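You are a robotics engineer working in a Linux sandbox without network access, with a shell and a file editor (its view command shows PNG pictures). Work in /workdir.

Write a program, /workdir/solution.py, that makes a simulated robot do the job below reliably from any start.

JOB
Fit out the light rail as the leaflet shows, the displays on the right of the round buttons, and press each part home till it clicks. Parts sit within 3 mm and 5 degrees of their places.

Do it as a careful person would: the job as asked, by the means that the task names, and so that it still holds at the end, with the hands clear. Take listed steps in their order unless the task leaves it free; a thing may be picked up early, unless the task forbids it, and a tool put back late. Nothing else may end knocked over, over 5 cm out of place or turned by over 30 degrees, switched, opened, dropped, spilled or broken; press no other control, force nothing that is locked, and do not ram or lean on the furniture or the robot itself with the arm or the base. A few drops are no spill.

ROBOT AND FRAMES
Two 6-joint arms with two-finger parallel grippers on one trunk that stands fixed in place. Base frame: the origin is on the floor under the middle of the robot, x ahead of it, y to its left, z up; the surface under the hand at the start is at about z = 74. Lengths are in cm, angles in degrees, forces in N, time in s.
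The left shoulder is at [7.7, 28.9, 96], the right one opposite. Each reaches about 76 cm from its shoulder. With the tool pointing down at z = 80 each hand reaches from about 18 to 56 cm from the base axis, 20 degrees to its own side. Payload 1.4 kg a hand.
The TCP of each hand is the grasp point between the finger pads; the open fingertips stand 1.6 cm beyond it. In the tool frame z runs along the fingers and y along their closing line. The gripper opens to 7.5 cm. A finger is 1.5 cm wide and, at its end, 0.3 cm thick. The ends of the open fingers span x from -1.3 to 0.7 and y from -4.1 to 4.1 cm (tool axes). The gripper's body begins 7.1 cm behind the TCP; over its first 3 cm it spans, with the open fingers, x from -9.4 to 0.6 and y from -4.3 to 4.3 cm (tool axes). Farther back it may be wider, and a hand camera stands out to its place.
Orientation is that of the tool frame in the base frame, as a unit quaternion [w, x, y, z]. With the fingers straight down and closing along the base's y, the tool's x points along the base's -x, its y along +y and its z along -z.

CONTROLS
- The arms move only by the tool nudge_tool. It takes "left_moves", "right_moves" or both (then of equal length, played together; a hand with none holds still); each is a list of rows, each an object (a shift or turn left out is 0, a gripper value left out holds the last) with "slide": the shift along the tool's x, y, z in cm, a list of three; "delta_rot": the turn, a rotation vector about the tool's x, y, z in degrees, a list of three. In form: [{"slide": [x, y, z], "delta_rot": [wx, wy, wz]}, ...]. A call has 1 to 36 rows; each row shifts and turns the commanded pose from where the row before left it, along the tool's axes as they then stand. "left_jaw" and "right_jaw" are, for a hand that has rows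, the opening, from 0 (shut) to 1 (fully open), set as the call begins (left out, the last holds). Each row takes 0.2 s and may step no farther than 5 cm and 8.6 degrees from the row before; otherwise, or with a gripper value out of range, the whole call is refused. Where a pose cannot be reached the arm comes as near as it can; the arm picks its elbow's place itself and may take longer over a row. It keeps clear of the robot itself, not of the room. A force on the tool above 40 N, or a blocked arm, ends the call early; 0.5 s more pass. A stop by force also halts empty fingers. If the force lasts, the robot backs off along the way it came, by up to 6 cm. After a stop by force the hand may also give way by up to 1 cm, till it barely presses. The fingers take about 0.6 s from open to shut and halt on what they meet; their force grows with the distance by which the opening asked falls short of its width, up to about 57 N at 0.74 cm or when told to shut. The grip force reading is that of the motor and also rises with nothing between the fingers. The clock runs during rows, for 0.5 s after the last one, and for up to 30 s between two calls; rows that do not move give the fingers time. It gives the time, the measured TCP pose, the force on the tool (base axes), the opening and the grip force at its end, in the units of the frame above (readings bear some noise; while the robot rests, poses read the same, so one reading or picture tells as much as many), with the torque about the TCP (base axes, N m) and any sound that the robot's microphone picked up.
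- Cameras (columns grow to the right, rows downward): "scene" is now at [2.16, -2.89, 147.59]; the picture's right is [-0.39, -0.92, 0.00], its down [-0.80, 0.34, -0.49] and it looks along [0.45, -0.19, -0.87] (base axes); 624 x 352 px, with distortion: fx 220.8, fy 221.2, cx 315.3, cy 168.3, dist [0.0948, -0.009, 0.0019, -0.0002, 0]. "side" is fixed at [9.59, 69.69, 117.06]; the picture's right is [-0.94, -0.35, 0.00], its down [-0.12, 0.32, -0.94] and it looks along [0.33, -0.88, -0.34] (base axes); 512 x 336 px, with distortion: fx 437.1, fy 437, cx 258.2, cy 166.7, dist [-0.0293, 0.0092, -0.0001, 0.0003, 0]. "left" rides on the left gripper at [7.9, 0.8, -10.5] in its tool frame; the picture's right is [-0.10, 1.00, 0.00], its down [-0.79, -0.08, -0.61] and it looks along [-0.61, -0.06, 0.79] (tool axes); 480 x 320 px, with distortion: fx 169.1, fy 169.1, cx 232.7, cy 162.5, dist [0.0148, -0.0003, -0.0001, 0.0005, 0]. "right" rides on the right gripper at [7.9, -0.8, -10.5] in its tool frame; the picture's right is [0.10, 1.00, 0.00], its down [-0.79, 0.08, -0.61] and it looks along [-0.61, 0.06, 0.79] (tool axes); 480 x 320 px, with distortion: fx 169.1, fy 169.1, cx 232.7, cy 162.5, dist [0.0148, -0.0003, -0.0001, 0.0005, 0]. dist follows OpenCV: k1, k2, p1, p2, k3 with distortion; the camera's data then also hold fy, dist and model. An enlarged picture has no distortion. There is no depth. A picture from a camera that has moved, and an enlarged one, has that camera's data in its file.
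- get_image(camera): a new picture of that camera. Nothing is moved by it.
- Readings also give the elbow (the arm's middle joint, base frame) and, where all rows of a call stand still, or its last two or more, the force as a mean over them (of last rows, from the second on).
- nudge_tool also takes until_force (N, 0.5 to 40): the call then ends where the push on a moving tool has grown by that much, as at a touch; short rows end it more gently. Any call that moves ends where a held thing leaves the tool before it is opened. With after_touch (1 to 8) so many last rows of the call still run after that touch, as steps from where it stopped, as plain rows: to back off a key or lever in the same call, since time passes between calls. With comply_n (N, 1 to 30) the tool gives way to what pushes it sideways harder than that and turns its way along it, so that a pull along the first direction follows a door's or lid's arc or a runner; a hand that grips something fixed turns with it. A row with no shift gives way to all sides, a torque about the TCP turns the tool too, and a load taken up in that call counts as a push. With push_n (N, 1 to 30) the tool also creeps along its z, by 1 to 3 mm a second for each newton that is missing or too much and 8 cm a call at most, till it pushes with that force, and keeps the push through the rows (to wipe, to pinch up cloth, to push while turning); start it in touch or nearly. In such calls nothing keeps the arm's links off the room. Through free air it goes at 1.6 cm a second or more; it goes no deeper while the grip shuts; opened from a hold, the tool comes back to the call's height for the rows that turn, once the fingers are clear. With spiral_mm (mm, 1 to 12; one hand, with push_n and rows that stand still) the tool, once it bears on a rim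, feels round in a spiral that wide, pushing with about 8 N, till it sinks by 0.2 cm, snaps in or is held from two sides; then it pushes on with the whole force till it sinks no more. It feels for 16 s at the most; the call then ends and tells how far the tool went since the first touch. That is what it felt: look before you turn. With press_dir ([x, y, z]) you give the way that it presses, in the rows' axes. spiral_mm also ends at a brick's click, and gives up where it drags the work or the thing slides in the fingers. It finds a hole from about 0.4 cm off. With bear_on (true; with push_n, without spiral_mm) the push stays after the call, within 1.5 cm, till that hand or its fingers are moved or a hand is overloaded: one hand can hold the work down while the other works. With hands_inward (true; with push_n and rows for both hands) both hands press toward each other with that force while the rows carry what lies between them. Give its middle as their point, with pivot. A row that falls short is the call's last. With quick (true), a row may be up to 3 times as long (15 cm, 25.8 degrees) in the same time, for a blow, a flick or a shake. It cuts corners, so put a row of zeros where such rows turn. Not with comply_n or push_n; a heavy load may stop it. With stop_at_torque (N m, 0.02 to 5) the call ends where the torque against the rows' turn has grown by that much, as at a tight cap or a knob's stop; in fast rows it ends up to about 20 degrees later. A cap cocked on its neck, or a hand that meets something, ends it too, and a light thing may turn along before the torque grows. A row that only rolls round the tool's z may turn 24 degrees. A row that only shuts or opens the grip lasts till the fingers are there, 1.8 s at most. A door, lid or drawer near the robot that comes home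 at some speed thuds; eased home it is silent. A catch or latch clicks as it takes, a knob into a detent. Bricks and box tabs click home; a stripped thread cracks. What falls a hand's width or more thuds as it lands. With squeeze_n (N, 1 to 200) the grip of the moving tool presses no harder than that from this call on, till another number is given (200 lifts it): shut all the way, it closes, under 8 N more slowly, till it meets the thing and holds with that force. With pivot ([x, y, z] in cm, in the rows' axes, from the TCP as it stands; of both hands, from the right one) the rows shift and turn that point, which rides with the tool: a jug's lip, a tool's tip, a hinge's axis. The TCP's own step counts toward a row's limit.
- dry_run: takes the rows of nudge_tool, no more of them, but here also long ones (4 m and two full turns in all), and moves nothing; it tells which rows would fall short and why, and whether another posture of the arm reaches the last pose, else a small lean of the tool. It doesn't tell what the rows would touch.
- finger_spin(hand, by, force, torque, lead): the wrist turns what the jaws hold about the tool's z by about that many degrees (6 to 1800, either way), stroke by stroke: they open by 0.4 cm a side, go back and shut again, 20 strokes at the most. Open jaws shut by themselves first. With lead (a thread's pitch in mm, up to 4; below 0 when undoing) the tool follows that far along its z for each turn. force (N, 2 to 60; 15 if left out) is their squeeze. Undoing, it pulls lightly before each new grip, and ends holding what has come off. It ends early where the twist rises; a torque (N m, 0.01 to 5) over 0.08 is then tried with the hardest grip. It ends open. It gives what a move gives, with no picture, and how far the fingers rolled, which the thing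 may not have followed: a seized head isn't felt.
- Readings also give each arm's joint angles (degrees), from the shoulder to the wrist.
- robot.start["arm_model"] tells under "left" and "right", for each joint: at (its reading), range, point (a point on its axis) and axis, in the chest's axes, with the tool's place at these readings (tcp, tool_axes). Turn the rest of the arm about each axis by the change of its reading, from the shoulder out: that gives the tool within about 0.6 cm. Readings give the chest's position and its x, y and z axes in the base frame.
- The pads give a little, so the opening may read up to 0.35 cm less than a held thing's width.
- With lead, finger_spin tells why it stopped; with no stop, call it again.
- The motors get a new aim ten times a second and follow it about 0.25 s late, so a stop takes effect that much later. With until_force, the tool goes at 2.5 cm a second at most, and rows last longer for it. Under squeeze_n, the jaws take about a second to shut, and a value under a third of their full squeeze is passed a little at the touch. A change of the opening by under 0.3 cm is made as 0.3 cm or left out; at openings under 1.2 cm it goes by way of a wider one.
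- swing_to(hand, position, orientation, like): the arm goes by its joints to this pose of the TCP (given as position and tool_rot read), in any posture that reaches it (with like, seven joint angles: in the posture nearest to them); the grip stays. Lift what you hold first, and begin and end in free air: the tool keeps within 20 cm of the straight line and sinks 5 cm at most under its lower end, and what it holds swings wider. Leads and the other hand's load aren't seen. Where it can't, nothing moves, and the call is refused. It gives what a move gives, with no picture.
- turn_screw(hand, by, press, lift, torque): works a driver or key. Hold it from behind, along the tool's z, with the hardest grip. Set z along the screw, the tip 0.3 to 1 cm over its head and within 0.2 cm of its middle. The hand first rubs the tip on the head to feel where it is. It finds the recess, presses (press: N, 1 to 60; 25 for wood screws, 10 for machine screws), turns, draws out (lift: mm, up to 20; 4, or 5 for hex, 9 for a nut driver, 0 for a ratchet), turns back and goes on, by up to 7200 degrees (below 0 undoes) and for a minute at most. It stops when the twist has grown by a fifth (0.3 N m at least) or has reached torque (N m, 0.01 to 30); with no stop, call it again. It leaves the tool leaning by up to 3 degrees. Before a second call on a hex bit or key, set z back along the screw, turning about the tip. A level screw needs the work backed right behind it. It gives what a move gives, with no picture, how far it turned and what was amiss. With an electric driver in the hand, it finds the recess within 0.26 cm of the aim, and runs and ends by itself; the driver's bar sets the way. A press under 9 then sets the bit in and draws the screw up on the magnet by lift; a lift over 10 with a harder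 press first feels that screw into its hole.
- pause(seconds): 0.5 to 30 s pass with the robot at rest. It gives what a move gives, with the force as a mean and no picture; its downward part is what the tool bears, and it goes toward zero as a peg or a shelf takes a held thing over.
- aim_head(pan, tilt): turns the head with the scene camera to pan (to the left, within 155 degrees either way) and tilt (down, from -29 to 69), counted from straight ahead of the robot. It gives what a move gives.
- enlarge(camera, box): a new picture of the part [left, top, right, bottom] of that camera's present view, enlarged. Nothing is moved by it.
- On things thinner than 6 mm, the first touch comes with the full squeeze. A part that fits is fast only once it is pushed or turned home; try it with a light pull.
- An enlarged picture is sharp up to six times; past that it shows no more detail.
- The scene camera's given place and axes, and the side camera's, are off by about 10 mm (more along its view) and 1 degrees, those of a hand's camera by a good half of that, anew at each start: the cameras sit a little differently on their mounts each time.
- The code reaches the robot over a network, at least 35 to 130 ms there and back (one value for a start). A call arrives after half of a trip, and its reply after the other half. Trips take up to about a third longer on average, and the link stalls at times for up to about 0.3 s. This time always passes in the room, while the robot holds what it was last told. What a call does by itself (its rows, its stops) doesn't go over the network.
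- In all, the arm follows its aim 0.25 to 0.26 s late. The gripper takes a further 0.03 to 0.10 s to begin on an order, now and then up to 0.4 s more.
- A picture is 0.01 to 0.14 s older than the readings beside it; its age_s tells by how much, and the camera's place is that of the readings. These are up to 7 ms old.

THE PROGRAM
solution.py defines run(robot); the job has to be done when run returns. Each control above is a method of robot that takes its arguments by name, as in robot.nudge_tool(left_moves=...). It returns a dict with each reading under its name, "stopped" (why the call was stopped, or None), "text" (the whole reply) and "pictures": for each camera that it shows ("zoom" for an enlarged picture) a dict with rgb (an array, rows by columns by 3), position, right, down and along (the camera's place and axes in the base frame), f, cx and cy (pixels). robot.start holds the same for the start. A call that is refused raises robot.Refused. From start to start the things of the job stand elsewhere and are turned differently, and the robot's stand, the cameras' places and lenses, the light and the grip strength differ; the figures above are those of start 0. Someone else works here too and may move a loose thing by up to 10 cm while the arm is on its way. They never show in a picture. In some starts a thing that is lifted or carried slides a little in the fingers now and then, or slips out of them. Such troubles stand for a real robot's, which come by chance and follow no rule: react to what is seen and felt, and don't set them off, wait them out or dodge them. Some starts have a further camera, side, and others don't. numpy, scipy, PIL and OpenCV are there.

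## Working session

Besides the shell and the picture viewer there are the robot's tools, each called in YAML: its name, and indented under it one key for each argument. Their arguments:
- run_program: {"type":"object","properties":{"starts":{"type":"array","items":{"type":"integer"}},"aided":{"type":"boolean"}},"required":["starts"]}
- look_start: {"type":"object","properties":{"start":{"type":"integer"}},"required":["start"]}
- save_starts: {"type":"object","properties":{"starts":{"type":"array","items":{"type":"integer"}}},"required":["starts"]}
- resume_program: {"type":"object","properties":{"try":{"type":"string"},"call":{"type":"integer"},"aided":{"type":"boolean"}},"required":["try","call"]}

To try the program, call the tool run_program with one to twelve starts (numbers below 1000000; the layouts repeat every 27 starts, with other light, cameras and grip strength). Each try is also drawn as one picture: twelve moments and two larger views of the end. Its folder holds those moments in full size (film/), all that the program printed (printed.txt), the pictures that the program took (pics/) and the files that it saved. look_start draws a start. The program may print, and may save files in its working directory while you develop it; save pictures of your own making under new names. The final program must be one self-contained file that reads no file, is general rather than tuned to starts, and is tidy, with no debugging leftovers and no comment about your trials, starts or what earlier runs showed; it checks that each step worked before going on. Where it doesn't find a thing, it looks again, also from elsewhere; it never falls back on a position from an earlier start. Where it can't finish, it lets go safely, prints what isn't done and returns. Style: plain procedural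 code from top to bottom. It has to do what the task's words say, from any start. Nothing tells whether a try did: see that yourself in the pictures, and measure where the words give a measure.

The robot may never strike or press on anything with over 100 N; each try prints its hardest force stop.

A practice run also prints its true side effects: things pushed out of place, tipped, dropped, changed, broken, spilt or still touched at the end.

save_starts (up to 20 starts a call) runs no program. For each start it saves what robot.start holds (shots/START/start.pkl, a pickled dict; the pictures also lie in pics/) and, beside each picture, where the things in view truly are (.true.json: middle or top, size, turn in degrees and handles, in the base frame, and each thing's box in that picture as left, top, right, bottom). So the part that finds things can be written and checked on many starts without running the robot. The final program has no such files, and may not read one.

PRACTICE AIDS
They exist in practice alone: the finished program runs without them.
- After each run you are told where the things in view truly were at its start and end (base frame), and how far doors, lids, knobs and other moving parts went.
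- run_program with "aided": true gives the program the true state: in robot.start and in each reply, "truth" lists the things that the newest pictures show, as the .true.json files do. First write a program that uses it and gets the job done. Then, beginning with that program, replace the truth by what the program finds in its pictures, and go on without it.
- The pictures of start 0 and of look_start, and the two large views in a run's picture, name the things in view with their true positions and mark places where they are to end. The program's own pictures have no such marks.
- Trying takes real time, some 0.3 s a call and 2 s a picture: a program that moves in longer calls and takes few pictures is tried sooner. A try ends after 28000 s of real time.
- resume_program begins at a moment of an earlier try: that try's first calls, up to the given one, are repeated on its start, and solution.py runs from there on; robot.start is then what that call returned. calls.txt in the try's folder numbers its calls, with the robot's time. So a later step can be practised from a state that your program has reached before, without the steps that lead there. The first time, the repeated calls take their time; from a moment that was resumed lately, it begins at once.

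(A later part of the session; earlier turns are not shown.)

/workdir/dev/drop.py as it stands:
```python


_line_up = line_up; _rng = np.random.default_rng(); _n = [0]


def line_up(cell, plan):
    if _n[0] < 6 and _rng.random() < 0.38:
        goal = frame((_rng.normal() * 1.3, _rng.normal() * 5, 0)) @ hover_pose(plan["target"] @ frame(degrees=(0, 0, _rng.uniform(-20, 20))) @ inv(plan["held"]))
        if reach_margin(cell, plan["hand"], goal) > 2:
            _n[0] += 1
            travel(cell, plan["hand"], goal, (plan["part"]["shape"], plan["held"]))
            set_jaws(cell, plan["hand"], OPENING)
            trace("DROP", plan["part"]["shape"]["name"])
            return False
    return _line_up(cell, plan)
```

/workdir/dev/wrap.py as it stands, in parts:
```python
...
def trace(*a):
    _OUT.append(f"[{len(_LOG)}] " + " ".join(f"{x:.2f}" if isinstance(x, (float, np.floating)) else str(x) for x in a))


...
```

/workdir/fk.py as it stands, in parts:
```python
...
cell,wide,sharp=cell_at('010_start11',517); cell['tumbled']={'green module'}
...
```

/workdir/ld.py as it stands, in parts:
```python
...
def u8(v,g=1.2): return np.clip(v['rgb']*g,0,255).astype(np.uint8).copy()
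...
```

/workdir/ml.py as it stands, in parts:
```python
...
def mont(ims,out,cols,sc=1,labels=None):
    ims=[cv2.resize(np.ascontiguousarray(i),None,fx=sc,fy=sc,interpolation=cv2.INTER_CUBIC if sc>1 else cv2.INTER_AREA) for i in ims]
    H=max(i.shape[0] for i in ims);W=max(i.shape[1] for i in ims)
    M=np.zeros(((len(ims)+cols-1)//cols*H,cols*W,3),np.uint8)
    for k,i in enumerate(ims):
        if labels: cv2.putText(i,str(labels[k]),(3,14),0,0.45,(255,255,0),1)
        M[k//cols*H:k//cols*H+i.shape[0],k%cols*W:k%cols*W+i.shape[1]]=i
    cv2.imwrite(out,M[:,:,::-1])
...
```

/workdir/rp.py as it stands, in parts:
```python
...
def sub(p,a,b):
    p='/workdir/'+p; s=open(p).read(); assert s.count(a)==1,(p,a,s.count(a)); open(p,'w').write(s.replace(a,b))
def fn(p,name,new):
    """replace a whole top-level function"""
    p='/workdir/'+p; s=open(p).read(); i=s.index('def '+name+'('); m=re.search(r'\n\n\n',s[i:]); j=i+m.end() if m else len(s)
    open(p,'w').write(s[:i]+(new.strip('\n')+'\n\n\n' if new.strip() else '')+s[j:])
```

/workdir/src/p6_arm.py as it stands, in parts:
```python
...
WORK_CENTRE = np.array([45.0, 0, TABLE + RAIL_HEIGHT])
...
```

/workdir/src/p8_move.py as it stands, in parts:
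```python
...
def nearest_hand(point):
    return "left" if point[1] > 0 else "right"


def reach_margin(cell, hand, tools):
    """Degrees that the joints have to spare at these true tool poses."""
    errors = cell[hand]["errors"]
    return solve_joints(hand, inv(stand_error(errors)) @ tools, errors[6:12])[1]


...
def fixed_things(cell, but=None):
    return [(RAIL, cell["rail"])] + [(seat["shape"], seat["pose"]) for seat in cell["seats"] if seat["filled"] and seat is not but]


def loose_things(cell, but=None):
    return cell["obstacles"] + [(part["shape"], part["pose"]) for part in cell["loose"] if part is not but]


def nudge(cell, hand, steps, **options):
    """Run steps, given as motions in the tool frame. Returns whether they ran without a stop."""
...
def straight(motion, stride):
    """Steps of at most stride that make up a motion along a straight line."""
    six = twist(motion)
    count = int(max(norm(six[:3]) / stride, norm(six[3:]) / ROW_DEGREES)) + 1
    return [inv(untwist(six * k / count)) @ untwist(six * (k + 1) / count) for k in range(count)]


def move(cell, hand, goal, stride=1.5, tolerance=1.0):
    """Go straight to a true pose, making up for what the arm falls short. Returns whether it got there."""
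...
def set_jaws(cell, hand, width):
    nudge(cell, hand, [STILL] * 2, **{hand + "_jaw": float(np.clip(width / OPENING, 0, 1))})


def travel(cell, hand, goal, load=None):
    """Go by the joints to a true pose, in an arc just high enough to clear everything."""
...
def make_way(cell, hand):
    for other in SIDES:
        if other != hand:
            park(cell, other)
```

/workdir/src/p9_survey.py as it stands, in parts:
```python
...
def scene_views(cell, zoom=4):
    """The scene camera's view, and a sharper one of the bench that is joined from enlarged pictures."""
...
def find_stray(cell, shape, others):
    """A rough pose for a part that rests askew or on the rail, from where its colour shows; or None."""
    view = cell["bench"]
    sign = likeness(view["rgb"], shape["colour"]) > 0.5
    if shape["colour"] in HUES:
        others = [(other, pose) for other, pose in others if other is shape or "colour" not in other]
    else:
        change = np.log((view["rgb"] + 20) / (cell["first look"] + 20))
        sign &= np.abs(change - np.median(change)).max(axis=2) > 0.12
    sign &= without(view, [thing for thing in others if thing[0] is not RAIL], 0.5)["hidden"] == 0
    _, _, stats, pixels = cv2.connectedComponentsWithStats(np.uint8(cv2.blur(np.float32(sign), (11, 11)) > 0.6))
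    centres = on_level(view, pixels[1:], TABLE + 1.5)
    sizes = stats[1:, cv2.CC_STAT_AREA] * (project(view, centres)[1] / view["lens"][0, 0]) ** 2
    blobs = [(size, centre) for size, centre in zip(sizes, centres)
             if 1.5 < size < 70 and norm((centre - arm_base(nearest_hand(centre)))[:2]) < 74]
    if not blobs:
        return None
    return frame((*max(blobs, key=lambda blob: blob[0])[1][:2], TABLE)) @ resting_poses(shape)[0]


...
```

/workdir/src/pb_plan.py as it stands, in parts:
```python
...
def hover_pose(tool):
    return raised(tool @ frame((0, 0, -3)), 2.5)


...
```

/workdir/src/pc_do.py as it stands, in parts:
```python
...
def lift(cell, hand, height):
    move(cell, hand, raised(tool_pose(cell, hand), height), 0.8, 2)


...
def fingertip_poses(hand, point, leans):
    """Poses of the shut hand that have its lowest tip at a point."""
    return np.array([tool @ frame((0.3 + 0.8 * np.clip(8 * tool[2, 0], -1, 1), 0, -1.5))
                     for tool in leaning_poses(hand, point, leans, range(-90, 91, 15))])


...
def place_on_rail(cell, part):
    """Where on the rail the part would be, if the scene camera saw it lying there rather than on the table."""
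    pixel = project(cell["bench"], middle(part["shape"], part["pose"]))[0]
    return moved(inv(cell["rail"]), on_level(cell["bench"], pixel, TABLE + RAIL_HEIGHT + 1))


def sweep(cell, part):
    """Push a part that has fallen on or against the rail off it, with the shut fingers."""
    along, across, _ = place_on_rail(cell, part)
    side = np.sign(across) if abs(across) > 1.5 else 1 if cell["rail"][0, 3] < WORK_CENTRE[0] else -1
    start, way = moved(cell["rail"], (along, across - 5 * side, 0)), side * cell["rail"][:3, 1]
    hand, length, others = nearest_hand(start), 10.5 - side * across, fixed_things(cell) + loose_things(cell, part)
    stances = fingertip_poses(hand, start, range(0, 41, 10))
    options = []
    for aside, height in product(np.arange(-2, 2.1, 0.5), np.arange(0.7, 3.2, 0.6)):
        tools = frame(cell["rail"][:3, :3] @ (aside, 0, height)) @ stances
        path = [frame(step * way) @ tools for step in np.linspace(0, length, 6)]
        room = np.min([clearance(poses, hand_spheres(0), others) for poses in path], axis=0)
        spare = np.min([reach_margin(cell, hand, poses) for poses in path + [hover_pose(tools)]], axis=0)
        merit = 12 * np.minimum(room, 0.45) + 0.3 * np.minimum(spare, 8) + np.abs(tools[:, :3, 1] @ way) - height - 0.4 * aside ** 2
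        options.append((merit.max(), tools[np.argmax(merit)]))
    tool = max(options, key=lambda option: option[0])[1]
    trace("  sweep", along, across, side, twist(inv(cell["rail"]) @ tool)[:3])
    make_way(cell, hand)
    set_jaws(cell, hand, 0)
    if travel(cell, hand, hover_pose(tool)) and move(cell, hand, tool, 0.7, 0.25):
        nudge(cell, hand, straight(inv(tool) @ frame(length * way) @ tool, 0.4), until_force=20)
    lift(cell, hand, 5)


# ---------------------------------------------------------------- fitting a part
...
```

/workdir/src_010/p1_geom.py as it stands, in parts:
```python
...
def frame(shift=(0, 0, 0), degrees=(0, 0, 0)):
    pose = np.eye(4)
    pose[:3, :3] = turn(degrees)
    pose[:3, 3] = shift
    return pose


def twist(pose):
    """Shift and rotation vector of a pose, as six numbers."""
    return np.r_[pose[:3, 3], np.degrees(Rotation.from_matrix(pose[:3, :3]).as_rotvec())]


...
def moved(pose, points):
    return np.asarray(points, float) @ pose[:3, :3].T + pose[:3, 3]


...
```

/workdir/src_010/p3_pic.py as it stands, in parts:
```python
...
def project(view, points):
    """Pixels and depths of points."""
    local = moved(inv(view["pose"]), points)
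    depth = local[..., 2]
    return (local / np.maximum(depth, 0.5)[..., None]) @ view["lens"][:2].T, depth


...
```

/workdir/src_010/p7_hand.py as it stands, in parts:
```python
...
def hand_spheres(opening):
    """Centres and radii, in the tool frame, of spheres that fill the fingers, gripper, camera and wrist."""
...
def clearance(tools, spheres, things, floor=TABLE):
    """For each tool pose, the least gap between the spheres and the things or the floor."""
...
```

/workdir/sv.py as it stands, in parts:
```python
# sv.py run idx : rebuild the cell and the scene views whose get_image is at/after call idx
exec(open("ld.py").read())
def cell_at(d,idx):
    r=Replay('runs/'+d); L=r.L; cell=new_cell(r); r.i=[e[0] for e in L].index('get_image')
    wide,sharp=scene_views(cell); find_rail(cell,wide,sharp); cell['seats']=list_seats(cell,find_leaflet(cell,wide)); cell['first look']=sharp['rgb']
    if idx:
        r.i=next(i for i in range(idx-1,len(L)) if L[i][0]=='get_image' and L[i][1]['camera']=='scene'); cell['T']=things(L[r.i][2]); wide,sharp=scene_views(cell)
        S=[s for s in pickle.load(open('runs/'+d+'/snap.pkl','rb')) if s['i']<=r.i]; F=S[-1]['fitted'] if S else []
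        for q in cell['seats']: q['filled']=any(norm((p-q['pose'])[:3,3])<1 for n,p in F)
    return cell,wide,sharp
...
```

```bash
cd /workdir && export OMP_NUM_THREADS=1 && python - <<'E'
from rp import *
fn('src/pc_do.py','sweep','''
def sweep(cell, part):
    """Push a part that has fallen on or against the rail off it, with the shut fingers."""
    along, across, _ = place_on_rail(cell, part)
    centre, others = moved(cell["rail"], (along, across, 0)), fixed_things(cell) + loose_things(cell, part)
    hand, options = nearest_hand(centre), []
    stances = fingertip_poses(hand, centre, range(0, 41, 10))
    for side, aside, height in product((-1, 1), np.arange(-2, 2.1, 0.5), np.arange(0.6, 3.1, 0.6)):
        way, length = side * cell["rail"][:3, 1], 10.5 - side * across
        tools = frame(cell["rail"][:3, :3] @ (aside, -5 * side, height)) @ stances
        path = [frame(step * way) @ tools for step in np.linspace(0, length, 6)]
        room = np.min([clearance(poses, hand_spheres(0), others) for poses in path], axis=0)
        spare = np.min([reach_margin(cell, hand, poses) for poses in path + [hover_pose(tools)]], axis=0)
        merit = 12 * np.minimum(room, 0.4) + 0.3 * np.minimum(spare, 8) + np.abs(tools[:, :3, 1] @ way)
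        merit += side * (0.4 * across + 0.05 * (WORK_CENTRE[0] - centre[0])) - height - 0.4 * aside ** 2
        options.append((merit.max(), tools[np.argmax(merit)], length * way))
    _, tool, stroke = max(options, key=lambda option: option[0])
    trace("  sweep", along, across, stroke, twist(inv(cell["rail"]) @ tool)[:3])
    make_way(cell, hand)
    set_jaws(cell, hand, 0)
    if travel(cell, hand, hover_pose(tool)) and move(cell, hand, tool, 0.7, 0.25):
        nudge(cell, hand, straight(inv(tool) @ frame(stroke) @ tool, 0.4), until_force=20)
    lift(cell, hand, 5)
''')
sub('src/p9_survey.py','''    blobs = [(size, centre) for size, centre in zip(sizes, centres)
             if 1.5 < size < 70 and''','''    footprint = np.prod((shape["high"] - shape["low"])[:2])
    blobs = [(size, centre) for size, centre in zip(sizes, centres)
             if footprint / 4 < size < 70 and''')
E
python fk.py | grep -E "sweep|module "; ./mk.sh dev/drop.py
```

```text
blue module None None
red module None None
yellow module None None
green module None [ 41.692 -19.608]
  sweep 41.93 -0.11 [10.605 -0.015  0.   ] [41.259 -4.92   2.161]
  sweep 5.90 0.82 [ 9.682 -0.014  0.   ] [ 6.178 -4.283  2.1  ]
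  sweep 25.38 -2.08 [-8.424  0.012 -0.   ] [25.261  2.692  3.899]
```

run_program:
  starts: [1,4,14,15,18,19]
  aided: true

```text
start 1: the program ran to its end; ended at 1939 s after 1007 calls; force stops 0; side effects: none; picture: runs/012_start1/film.png
truly, at the start (base frame, cm): end terminator middle [54.5, 23.7, 75.0], turned -35.0 degrees; zone controller middle [41.4, 14.6, 75.6], turned 58.0 degrees; light module middle [59.3, -14.9, 75.3], turned -81.0 degrees; blank cover middle [58.1, -24.9, 75.1], turned -113.0 degrees; light module middle [51.1, 38.7, 75.3], turned 25.0 degrees; blank cover middle [54.3, -0.3, 75.1], turned 97.0 degrees; light module middle [41.3, -34.0, 75.3], turned -75.0 degrees; blank cover middle [57.6, -33.8, 75.1], turned 9.0 degrees; light module middle [29.9, 8.6, 75.3], turned -22.0 degrees; end terminator middle [55.9, 50.4, 75.0], turned -88.0 degrees; beacon middle [54.5, 5.8, 75.5], turned -10.0 degrees
truly, at the end (base frame, cm): end terminator middle [48.0, -15.4, 77.1], turned -104.0 degrees; zone controller middle [48.0, 25.8, 77.2], turned -90.0 degrees; light module middle [48.0, 19.3, 77.0], turned -90.0 degrees; blank cover middle [48.0, 4.4, 76.7], turned -90.0 degrees; light module middle [48.0, 9.4, 76.9], turned -90.0 degrees; blank cover middle [48.0, -5.5, 76.7], turned 89.0 degrees; light module middle [48.0, -0.5, 76.9], turned -90.0 degrees; blank cover middle [48.0, 14.3, 76.7], turned -90.0 degrees; light module middle [48.0, -10.5, 76.9], turned -90.0 degrees; end terminator middle [48.0, 30.4, 77.1], turned 117.0 degrees; beacon middle [48.0, 27.0, 80.3], turned -15.0 degrees
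Done: every part has clicked home on the rail.

start 4: the program ran to its end; ended at 2012 s after 1141 calls; force stops 1, the hardest at 44 N; side effects: none; picture: runs/012_start4/film.png
truly, at the start (base frame, cm): end terminator middle [36.4, 1.6, 75.0], turned -64.0 degrees; zone controller middle [58.9, -35.9, 75.6], turned -111.0 degrees; light module middle [56.1, -46.0, 75.3], turned 169.0 degrees; blank cover middle [32.1, -42.8, 75.1], turned -131.0 degrees; light module middle [58.5, 0.8, 75.3], turned 96.0 degrees; blank cover middle [66.7, -51.0, 75.1], turned -178.0 degrees; light module middle [48.5, -19.2, 75.3], turned 72.0 degrees; blank cover middle [47.3, -4.0, 75.1], turned -10.0 degrees; light module middle [50.9, 12.0, 75.3], turned 144.0 degrees; end terminator middle [26.0, 2.1, 75.0], turned -3.0 degrees; beacon middle [57.8, 26.2, 75.5], turned 117.0 degrees
truly, at the end (base frame, cm): 
Not done: still to be fitted: blank cover.

start 14: the program ran to its end; ended at 3604 s after 1884 calls; force stops 0; side effects: pl beacon on the floor; picture: runs/012_start14/film.png
truly, at the start (base frame, cm): end terminator middle [35.0, 8.6, 75.0], turned 38.0 degrees; zone controller middle [58.2, 9.9, 75.6], turned -46.0 degrees; light module middle [35.9, -32.1, 75.3], turned 160.0 degrees; blank cover middle [42.8, -44.5, 75.1], turned -108.0 degrees; light module middle [56.1, 25.7, 75.3], turned 112.0 degrees; blank cover middle [56.2, -47.2, 75.1], turned 52.0 degrees; light module middle [54.0, -25.4, 75.3], turned 12.0 degrees; blank cover middle [43.1, 3.7, 75.1], turned -15.0 degrees; light module middle [37.3, -15.7, 75.3], turned 156.0 degrees; end terminator middle [37.7, -6.9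, 75.0], turned 35.0 degrees; beacon middle [63.9, 19.5, 75.5], turned 155.0 degrees
truly, at the end (base frame, cm): end terminator middle [48.0, 10.4, 77.1], turned -31.0 degrees; zone controller middle [48.0, 5.8, 77.2], turned -90.0 degrees; light module middle [48.0, -0.7, 76.9], turned -90.0 degrees; blank cover middle [48.0, -5.7, 76.7], turned 90.0 degrees; light module middle [48.0, -10.6, 77.0], turned -89.0 degrees; blank cover middle [48.0, -15.6, 76.7], turned 89.0 degrees; light module middle [48.0, -20.5, 76.9], turned -90.0 degrees; blank cover middle [17.4, -20.8, 75.1], turned 107.0 degrees; light module middle [48.0, -30.5, 76.9], turned -90.0 degrees; end terminator middle [48.0, -35.4, 77.1], turned -72.0 degrees; beacon middle [4.8, -47.4, 1.6], turned 3.0 degrees
Not done: still to be fitted: blank cover, beacon.

start 15: the program ran to its end; ended at 4141 s after 2021 calls; force stops 2, the hardest at 49 N; side effects: pl beacon on the floor; picture: runs/012_start15/film.png
truly, at the start (base frame, cm): end terminator middle [50.1, 21.4, 75.0], turned 41.0 degrees; zone controller middle [35.4, -20.4, 75.6], turned -78.0 degrees; light module middle [49.4, -50.8, 75.3], turned 40.0 degrees; blank cover middle [65.8, -48.1, 75.1], turned 6.0 degrees; light module middle [37.4, 26.3, 75.3], turned 162.0 degrees; blank cover middle [60.8, -29.2, 75.1], turned 48.0 degrees; light module middle [34.2, -40.1, 75.3], turned -34.0 degrees; blank cover middle [52.6, -18.5, 75.1], turned -156.0 degrees; light module middle [51.1, 8.7, 75.3], turned -123.0 degrees; end terminator middle [34.5, 6.9, 75.0], turned 36.0 degrees; beacon middle [37.6, -9.3, 75.5], turned -24.0 degrees
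truly, at the end (base frame, cm): 
Not done: still to be fitted: blank cover, end terminator, beacon.

start 18: the program ran to its end; ended at 2027 s after 1196 calls; force stops 0; side effects: none; picture: runs/012_start18/film.png
truly, at the start (base frame, cm): end terminator middle [55.2, -0.6, 75.0], turned 19.0 degrees; zone controller middle [54.2, -24.8, 75.6], turned 12.0 degrees; light module middle [61.0, -61.0, 75.3], turned -71.0 degrees; blank cover middle [53.4, -50.3, 75.1], turned -108.0 degrees; light module middle [56.3, 15.3, 75.3], turned -169.0 degrees; blank cover middle [63.0, -39.1, 75.1], turned -150.0 degrees; light module middle [49.4, -59.4, 75.3], turned 26.0 degrees; blank cover middle [42.6, -9.6, 75.1], turned 6.0 degrees; light module middle [43.5, -24.9, 75.3], turned 86.0 degrees; end terminator middle [59.5, -8.2, 75.0], turned 73.0 degrees; beacon middle [41.0, 7.9, 75.5], turned 87.0 degrees
truly, at the end (base frame, cm): end terminator middle [48.0, -40.4, 77.1], turned -109.0 degrees; zone controller middle [48.0, 0.8, 77.2], turned -90.0 degrees; light module middle [48.0, -5.7, 77.0], turned -90.0 degrees; blank cover middle [48.0, -10.7, 76.7], turned -91.0 degrees; light module middle [48.0, -15.6, 77.0], turned -90.0 degrees; blank cover middle [48.0, -20.6, 76.7], turned -90.0 degrees; light module middle [48.0, -25.5, 76.9], turned -90.0 degrees; blank cover middle [48.0, -30.5, 76.7], turned -90.0 degrees; light module middle [48.0, -35.5, 77.0], turned -91.0 degrees; end terminator middle [19.4, 16.7, 75.5], turned 65.0 degrees; beacon middle [48.0, 2.0, 80.3], turned 69.0 degrees
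Not done: still to be fitted: end terminator.

start 19: the program ran to its end; ended at 1165 s after 743 calls; force stops 0; side effects: none; picture: runs/012_start19/film.png
truly, at the start (base frame, cm): end terminator middle [43.8, 29.6, 75.0], turned 36.0 degrees; zone controller middle [58.4, -11.5, 75.6], turned -87.0 degrees; light module middle [56.9, -43.7, 75.3], turned -98.0 degrees; blank cover middle [63.7, -41.9, 75.1], turned -39.0 degrees; light module middle [58.9, 13.4, 75.3], turned -72.0 degrees; blank cover middle [47.9, -47.9, 75.1], turned -138.0 degrees; light module middle [64.4, -29.5, 75.3], turned -155.0 degrees; blank cover middle [44.1, -34.5, 75.1], turned -2.0 degrees; light module middle [41.7, -15.1, 75.3], turned 61.0 degrees; end terminator middle [55.9, 20.6, 75.0], turned 180.0 degrees; beacon middle [38.4, 5.0, 75.5], turned -105.0 degrees
truly, at the end (base frame, cm): end terminator middle [48.0, -35.4, 77.1], turned -37.0 degrees; zone controller middle [48.0, 5.8, 77.2], turned -90.0 degrees; light module middle [48.0, -0.7, 77.0], turned -90.0 degrees; blank cover middle [48.0, -15.6, 76.7], turned 91.0 degrees; light module middle [48.0, -10.6, 77.0], turned -89.0 degrees; blank cover middle [48.0, -5.7, 76.7], turned -90.0 degrees; light module middle [48.0, -20.5, 77.0], turned -90.0 degrees; blank cover middle [48.0, -25.5, 76.7], turned -89.0 degrees; light module middle [48.0, -30.5, 76.9], turned -90.0 degrees; end terminator middle [48.0, 10.4, 77.1], turned 74.0 degrees; beacon middle [48.0, 7.0, 80.3], turned -112.0 degrees
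Done: every part has clicked home on the rail.
```

```bash
cd /workdir && export OMP_NUM_THREADS=1 && cat > dg.py <<'E'
# compact digest
import sys,glob,re,pickle,numpy as np
for d in sorted(sum([glob.glob('runs/'+a) for a in sys.argv[1:]],[])):
    o=[]; prev=None
    for l in open(d+'/out.txt'):
        w=l.split()
        if len(w)<2 or w[0][0]!='[': 
            if 'Error' in l: o.append(l.strip())
            continue
        i=w[0][1:-1]; k=None
        if w[1] in('DONE','DROP','GONE','THERE'): k=w[1].lower()+':'+(w[2][:3] if w[2] not in('blank','end','zone') else w[3][:3])
        elif w[1] in('LOST','UNSEEN','sweep','REACH','REFUSED'): k=w[1].lower()
        elif w[1]=='drag': k='drag'+('0' if 'None' in l else '')
        elif w[1]=='STRAY': k='stray'+('0' if 'None' in l else '')+':'+(w[2][:3] if w[2] not in('blank','end','zone') else w[3][:3])
        elif w[1]=='STOP' and ('limit' in l or 'blocked' in l): k='FORCE'
        elif w[1]=='STOP' and 'left the tool' in l: k='slip'
        elif w[1]=='SOUND' and 'snap'!=w[2]: k=w[2].upper()
        if k and k!=prev: o.append(f"{k}@{i}")
        if k: prev=k
    print(d[5:],' '.join(o),'\n')
E
python dg.py '012_*'
```

```text
012_start1 done:cov@111 reach@226 unseen@239 reach@269 done:cov@297 done:ter@356 done:blu@431 done:red@460 drop:yel@475 lost@475 stray:yel@485 drag@494 unseen@514 stray:yel@522 drag@530 done:yel@629 drop:gre@643 lost@643 reach@645 drag@664 POP@684 done:con@775 drop:bea@809 lost@809 done:bea@856 drop:gre@935 lost@935 done:gre@972 

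012_start14 done:cov@95 drop:cov@111 lost@111 stray:cov@121 drop:cov@136 lost@136 stray:cov@146 drag@149 sweep@184 stray:cov@197 drag@200 stray:cov@221 drag@221 stray:cov@235 drag@238 reach@273 drag@280 reach@295 drag@297 stray:cov@311 sweep@311 stray:cov@324 drag@327 reach@333 drag@340 reach@352 stray:cov@362 drag@362 stray:cov@376 drag@381 reach@386 done:ter@437 drop:ter@474 lost@474 stray:ter@485 stray:cov@485 unseen@492 stray:ter@500 stray:cov@500 unseen@507 stray:ter@515 stray:cov@515 sweep@515 stray:cov@530 done:ter@580 done:blu@614 drop:con@629 lost@629 stray:cov@639 done:con@695 drop:bea@731 lost@731 reach@733 THUD@734 stray0:bea@742 stray:cov@742 stray0:bea@749 stray:cov@749 drag@752 reach@767 drag@774 stray0:bea@795 stray:cov@795 drag@798 drop:cov@819 lost@819 stray0:bea@829 stray:cov@829 unseen@836 stray0:bea@844 stray:cov@844 unseen@851 stray0:bea@859 stray:cov@859 sweep@859 stray0:bea@872 stray:cov@872 unseen@879 stray0:bea@887 stray:cov@887 drag@887 stray0:bea@902 stray:cov@902 drag@905 drag0@976 stray0:bea@989 stray:cov@989 stray0:cov@989 unseen@996 stray0:bea@1004 stray:cov@1004 stray0:cov@1004 unseen@1011 stray0:bea@1019 stray:cov@1019 stray0:cov@1019 stray0:bea@1138 stray:cov@1138 stray0:cov@1138 unseen@1145 stray0:bea@1153 stray:cov@1153 stray0:cov@1153 unseen@1160 stray0:bea@1168 stray:cov@1168 stray0:cov@1168 sweep@1168 stray0:bea@1181 stray0:cov@1181 drag@1184 reach@1223 done:cov@1233 drag0@1282 stray0:bea@1295 stray0:cov@1295 done:red@1340 stray0:bea@1459 stray0:cov@1459 drag0@1511 stray0:bea@1524 stray0:cov@1524 done:yel@1553 done:gre@1585 stray0:bea@1704 stray0:cov@1704 drag0@1752 stray0:bea@1765 stray0:cov@1765 stray0:bea@1884 stray0:cov@1884 

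012_start15 drop:cov@78 lost@78 there:cov@88 stray:cov@97 drop:cov@111 lost@111 there:cov@121 stray:cov@130 unseen@137 there:cov@145 stray:cov@154 unseen@161 there:cov@169 stray:cov@178 FORCE@200 done:cov@285 drag@288 stray:cov@335 done:cov@379 drop:ter@415 lost@415 stray:cov@425 drop:ter@460 lost@460 stray:cov@470 done:ter@526 drag@529 sweep@572 stray:cov@585 drag@588 stray:cov@626 drag@629 stray:cov@650 done:yel@682 slip@694 lost@694 stray:cov@704 done:gre@731 drop:con@746 lost@746 THUD,@749 stray0:bea@756 stray:cov@756 drop:con@814 lost@814 stray0:bea@824 stray:cov@824 done:con@879 stray0:bea@887 stray:cov@887 unseen@894 stray0:bea@902 stray:cov@902 unseen@909 stray0:bea@917 stray:cov@917 sweep@917 stray0:bea@931 drag@934 stray0:bea@1073 sweep@1073 stray0:bea@1086 drag@1089 stray0:bea@1110 drag@1113 stray0:bea@1133 drag@1136 stray0:bea@1156 unseen@1166 stray0:bea@1174 drag@1184 stray0:bea@1274 drag@1277 stray0:bea@1308 drag@1311 sweep@1347 stray0:bea@1361 stray0:ter@1361 unseen@1371 stray0:bea@1379 drag@1389 stray0:bea@1450 stray0:ter@1450 sweep@1450 stray0:bea@1463 drag@1466 stray0:bea@1488 drag@1491 sweep@1509 stray0:bea@1522 stray0:ter@1522 drag@1561 stray0:bea@1613 drag@1613 stray0:bea@1627 drag@1630 stray0:bea@1663 stray0:ter@1663 done:blu@1693 done:red@1749 unseen@1759 stray0:bea@1767 stray0:ter@1767 stray0:bea@1774 stray0:ter@1774 drag@1777 sweep@1812 stray0:bea@1827 stray0:ter@1827 drag@1830 stray0:bea@1850 stray0:ter@1850 drag@1853 stray0:bea@1949 sweep@1949 stray0:bea@1962 drag@1965 stray0:bea@1996 stray0:ter@1996 unseen@2006 stray0:bea@2014 stray0:ter@2014 stray0:bea@2021 stray0:ter@2021 

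012_start18 stray0:cov@10 done:cov@89 done:ter@190 drop:ter@242 lost@242 drag@256 reach@298 drag@302 reach@307 drag@311 reach@316 unseen@325 stray0:ter@333 done:blu@381 done:red@429 done:con@472 done:bea@510 stray0:ter@519 done:cov@551 done:yel@689 drop:gre@705 lost@705 stray0:ter@715 drop:gre@769 lost@769 stray0:ter@779 done:gre@831 stray0:ter@839 

012_start19 done:cov@88 drop:ter@181 lost@181 reach@183 done:ter@220 done:blu@312 done:red@362 drop:con@395 lost@395 reach@398 done:con@481 drop:bea@516 lost@516 drag@529 unseen@544 done:bea@612 done:cov@653 done:yel@703 done:gre@735 

012_start4 drop:cov@68 lost@68 stray:cov@78 FORCE@98 drop:cov@118 lost@118 drag@131 drop:cov@151 lost@151 drag@164 done:cov@232 drag@312 unseen@334 stray:cov@342 unseen@350 stray:cov@358 unseen@366 stray:cov@374 sweep@374 stray:cov@387 unseen@395 stray:cov@403 drag@403 stray:cov@418 unseen@426 stray:cov@434 done:ter@484 done:blu@579 done:red@630 done:con@693 done:bea@732 stray:cov@741 unseen@749 stray:cov@757 unseen@765 stray:cov@773 sweep@773 stray:cov@786 unseen@794 stray:cov@802 drag0@802 stray:cov@809 unseen@817 stray:cov@825 unseen@840 stray:cov@848 unseen@856 stray:cov@864 sweep@864 stray:cov@877 unseen@885 stray:cov@893 drag0@893 stray:cov@900 unseen@908 stray:cov@916 unseen@931 stray:cov@939 unseen@947 stray:cov@955 sweep@955 stray:cov@968 unseen@976 stray:cov@984 drag0@984 stray:cov@991 unseen@999 stray:cov@1007 done:yel@1036 done:gre@1085 stray0:cov@1093 unseen@1126 stray0:cov@1134 
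```

```bash
cd /workdir && export OMP_NUM_THREADS=1 && cat > sc.py <<'E'
# sc.py run idx... : raw scene crops round the rail at the surveys that END at/just before idx
__name__='x'; exec(open("sv.py").read()); trace=lambda *a:0
ims=[]
for a in sys.argv[1:]:
    if '_' in a: cell,_,_=cell_at(a,0); r=cell['robot']; d=a; continue
    r.i=max(i for i in range(int(a)) if r.L[i][0]=='get_image' and r.L[i][1]['camera']=='scene'); v=scene_views(cell)[1]
    u=project(v,moved(cell['rail'],(23,0,0)))[0].astype(int); im=u8(v,1.1)[max(u[1]-90,0):u[1]+90,u[0]-370:u[0]+370].copy()
    cv2.putText(im,d[9:]+':'+a,(3,18),0,.6,(255,255,0),2); ims.append(cv2.resize(im,(740,180)))
mont(ims,'v/a.png',2,1)
E
python sc.py 012_start1 485 522 012_start14 121 146 197 221 485 829 1019 012_start15 88 145 335 012_start4 78 342
```

```text
(no output)
```

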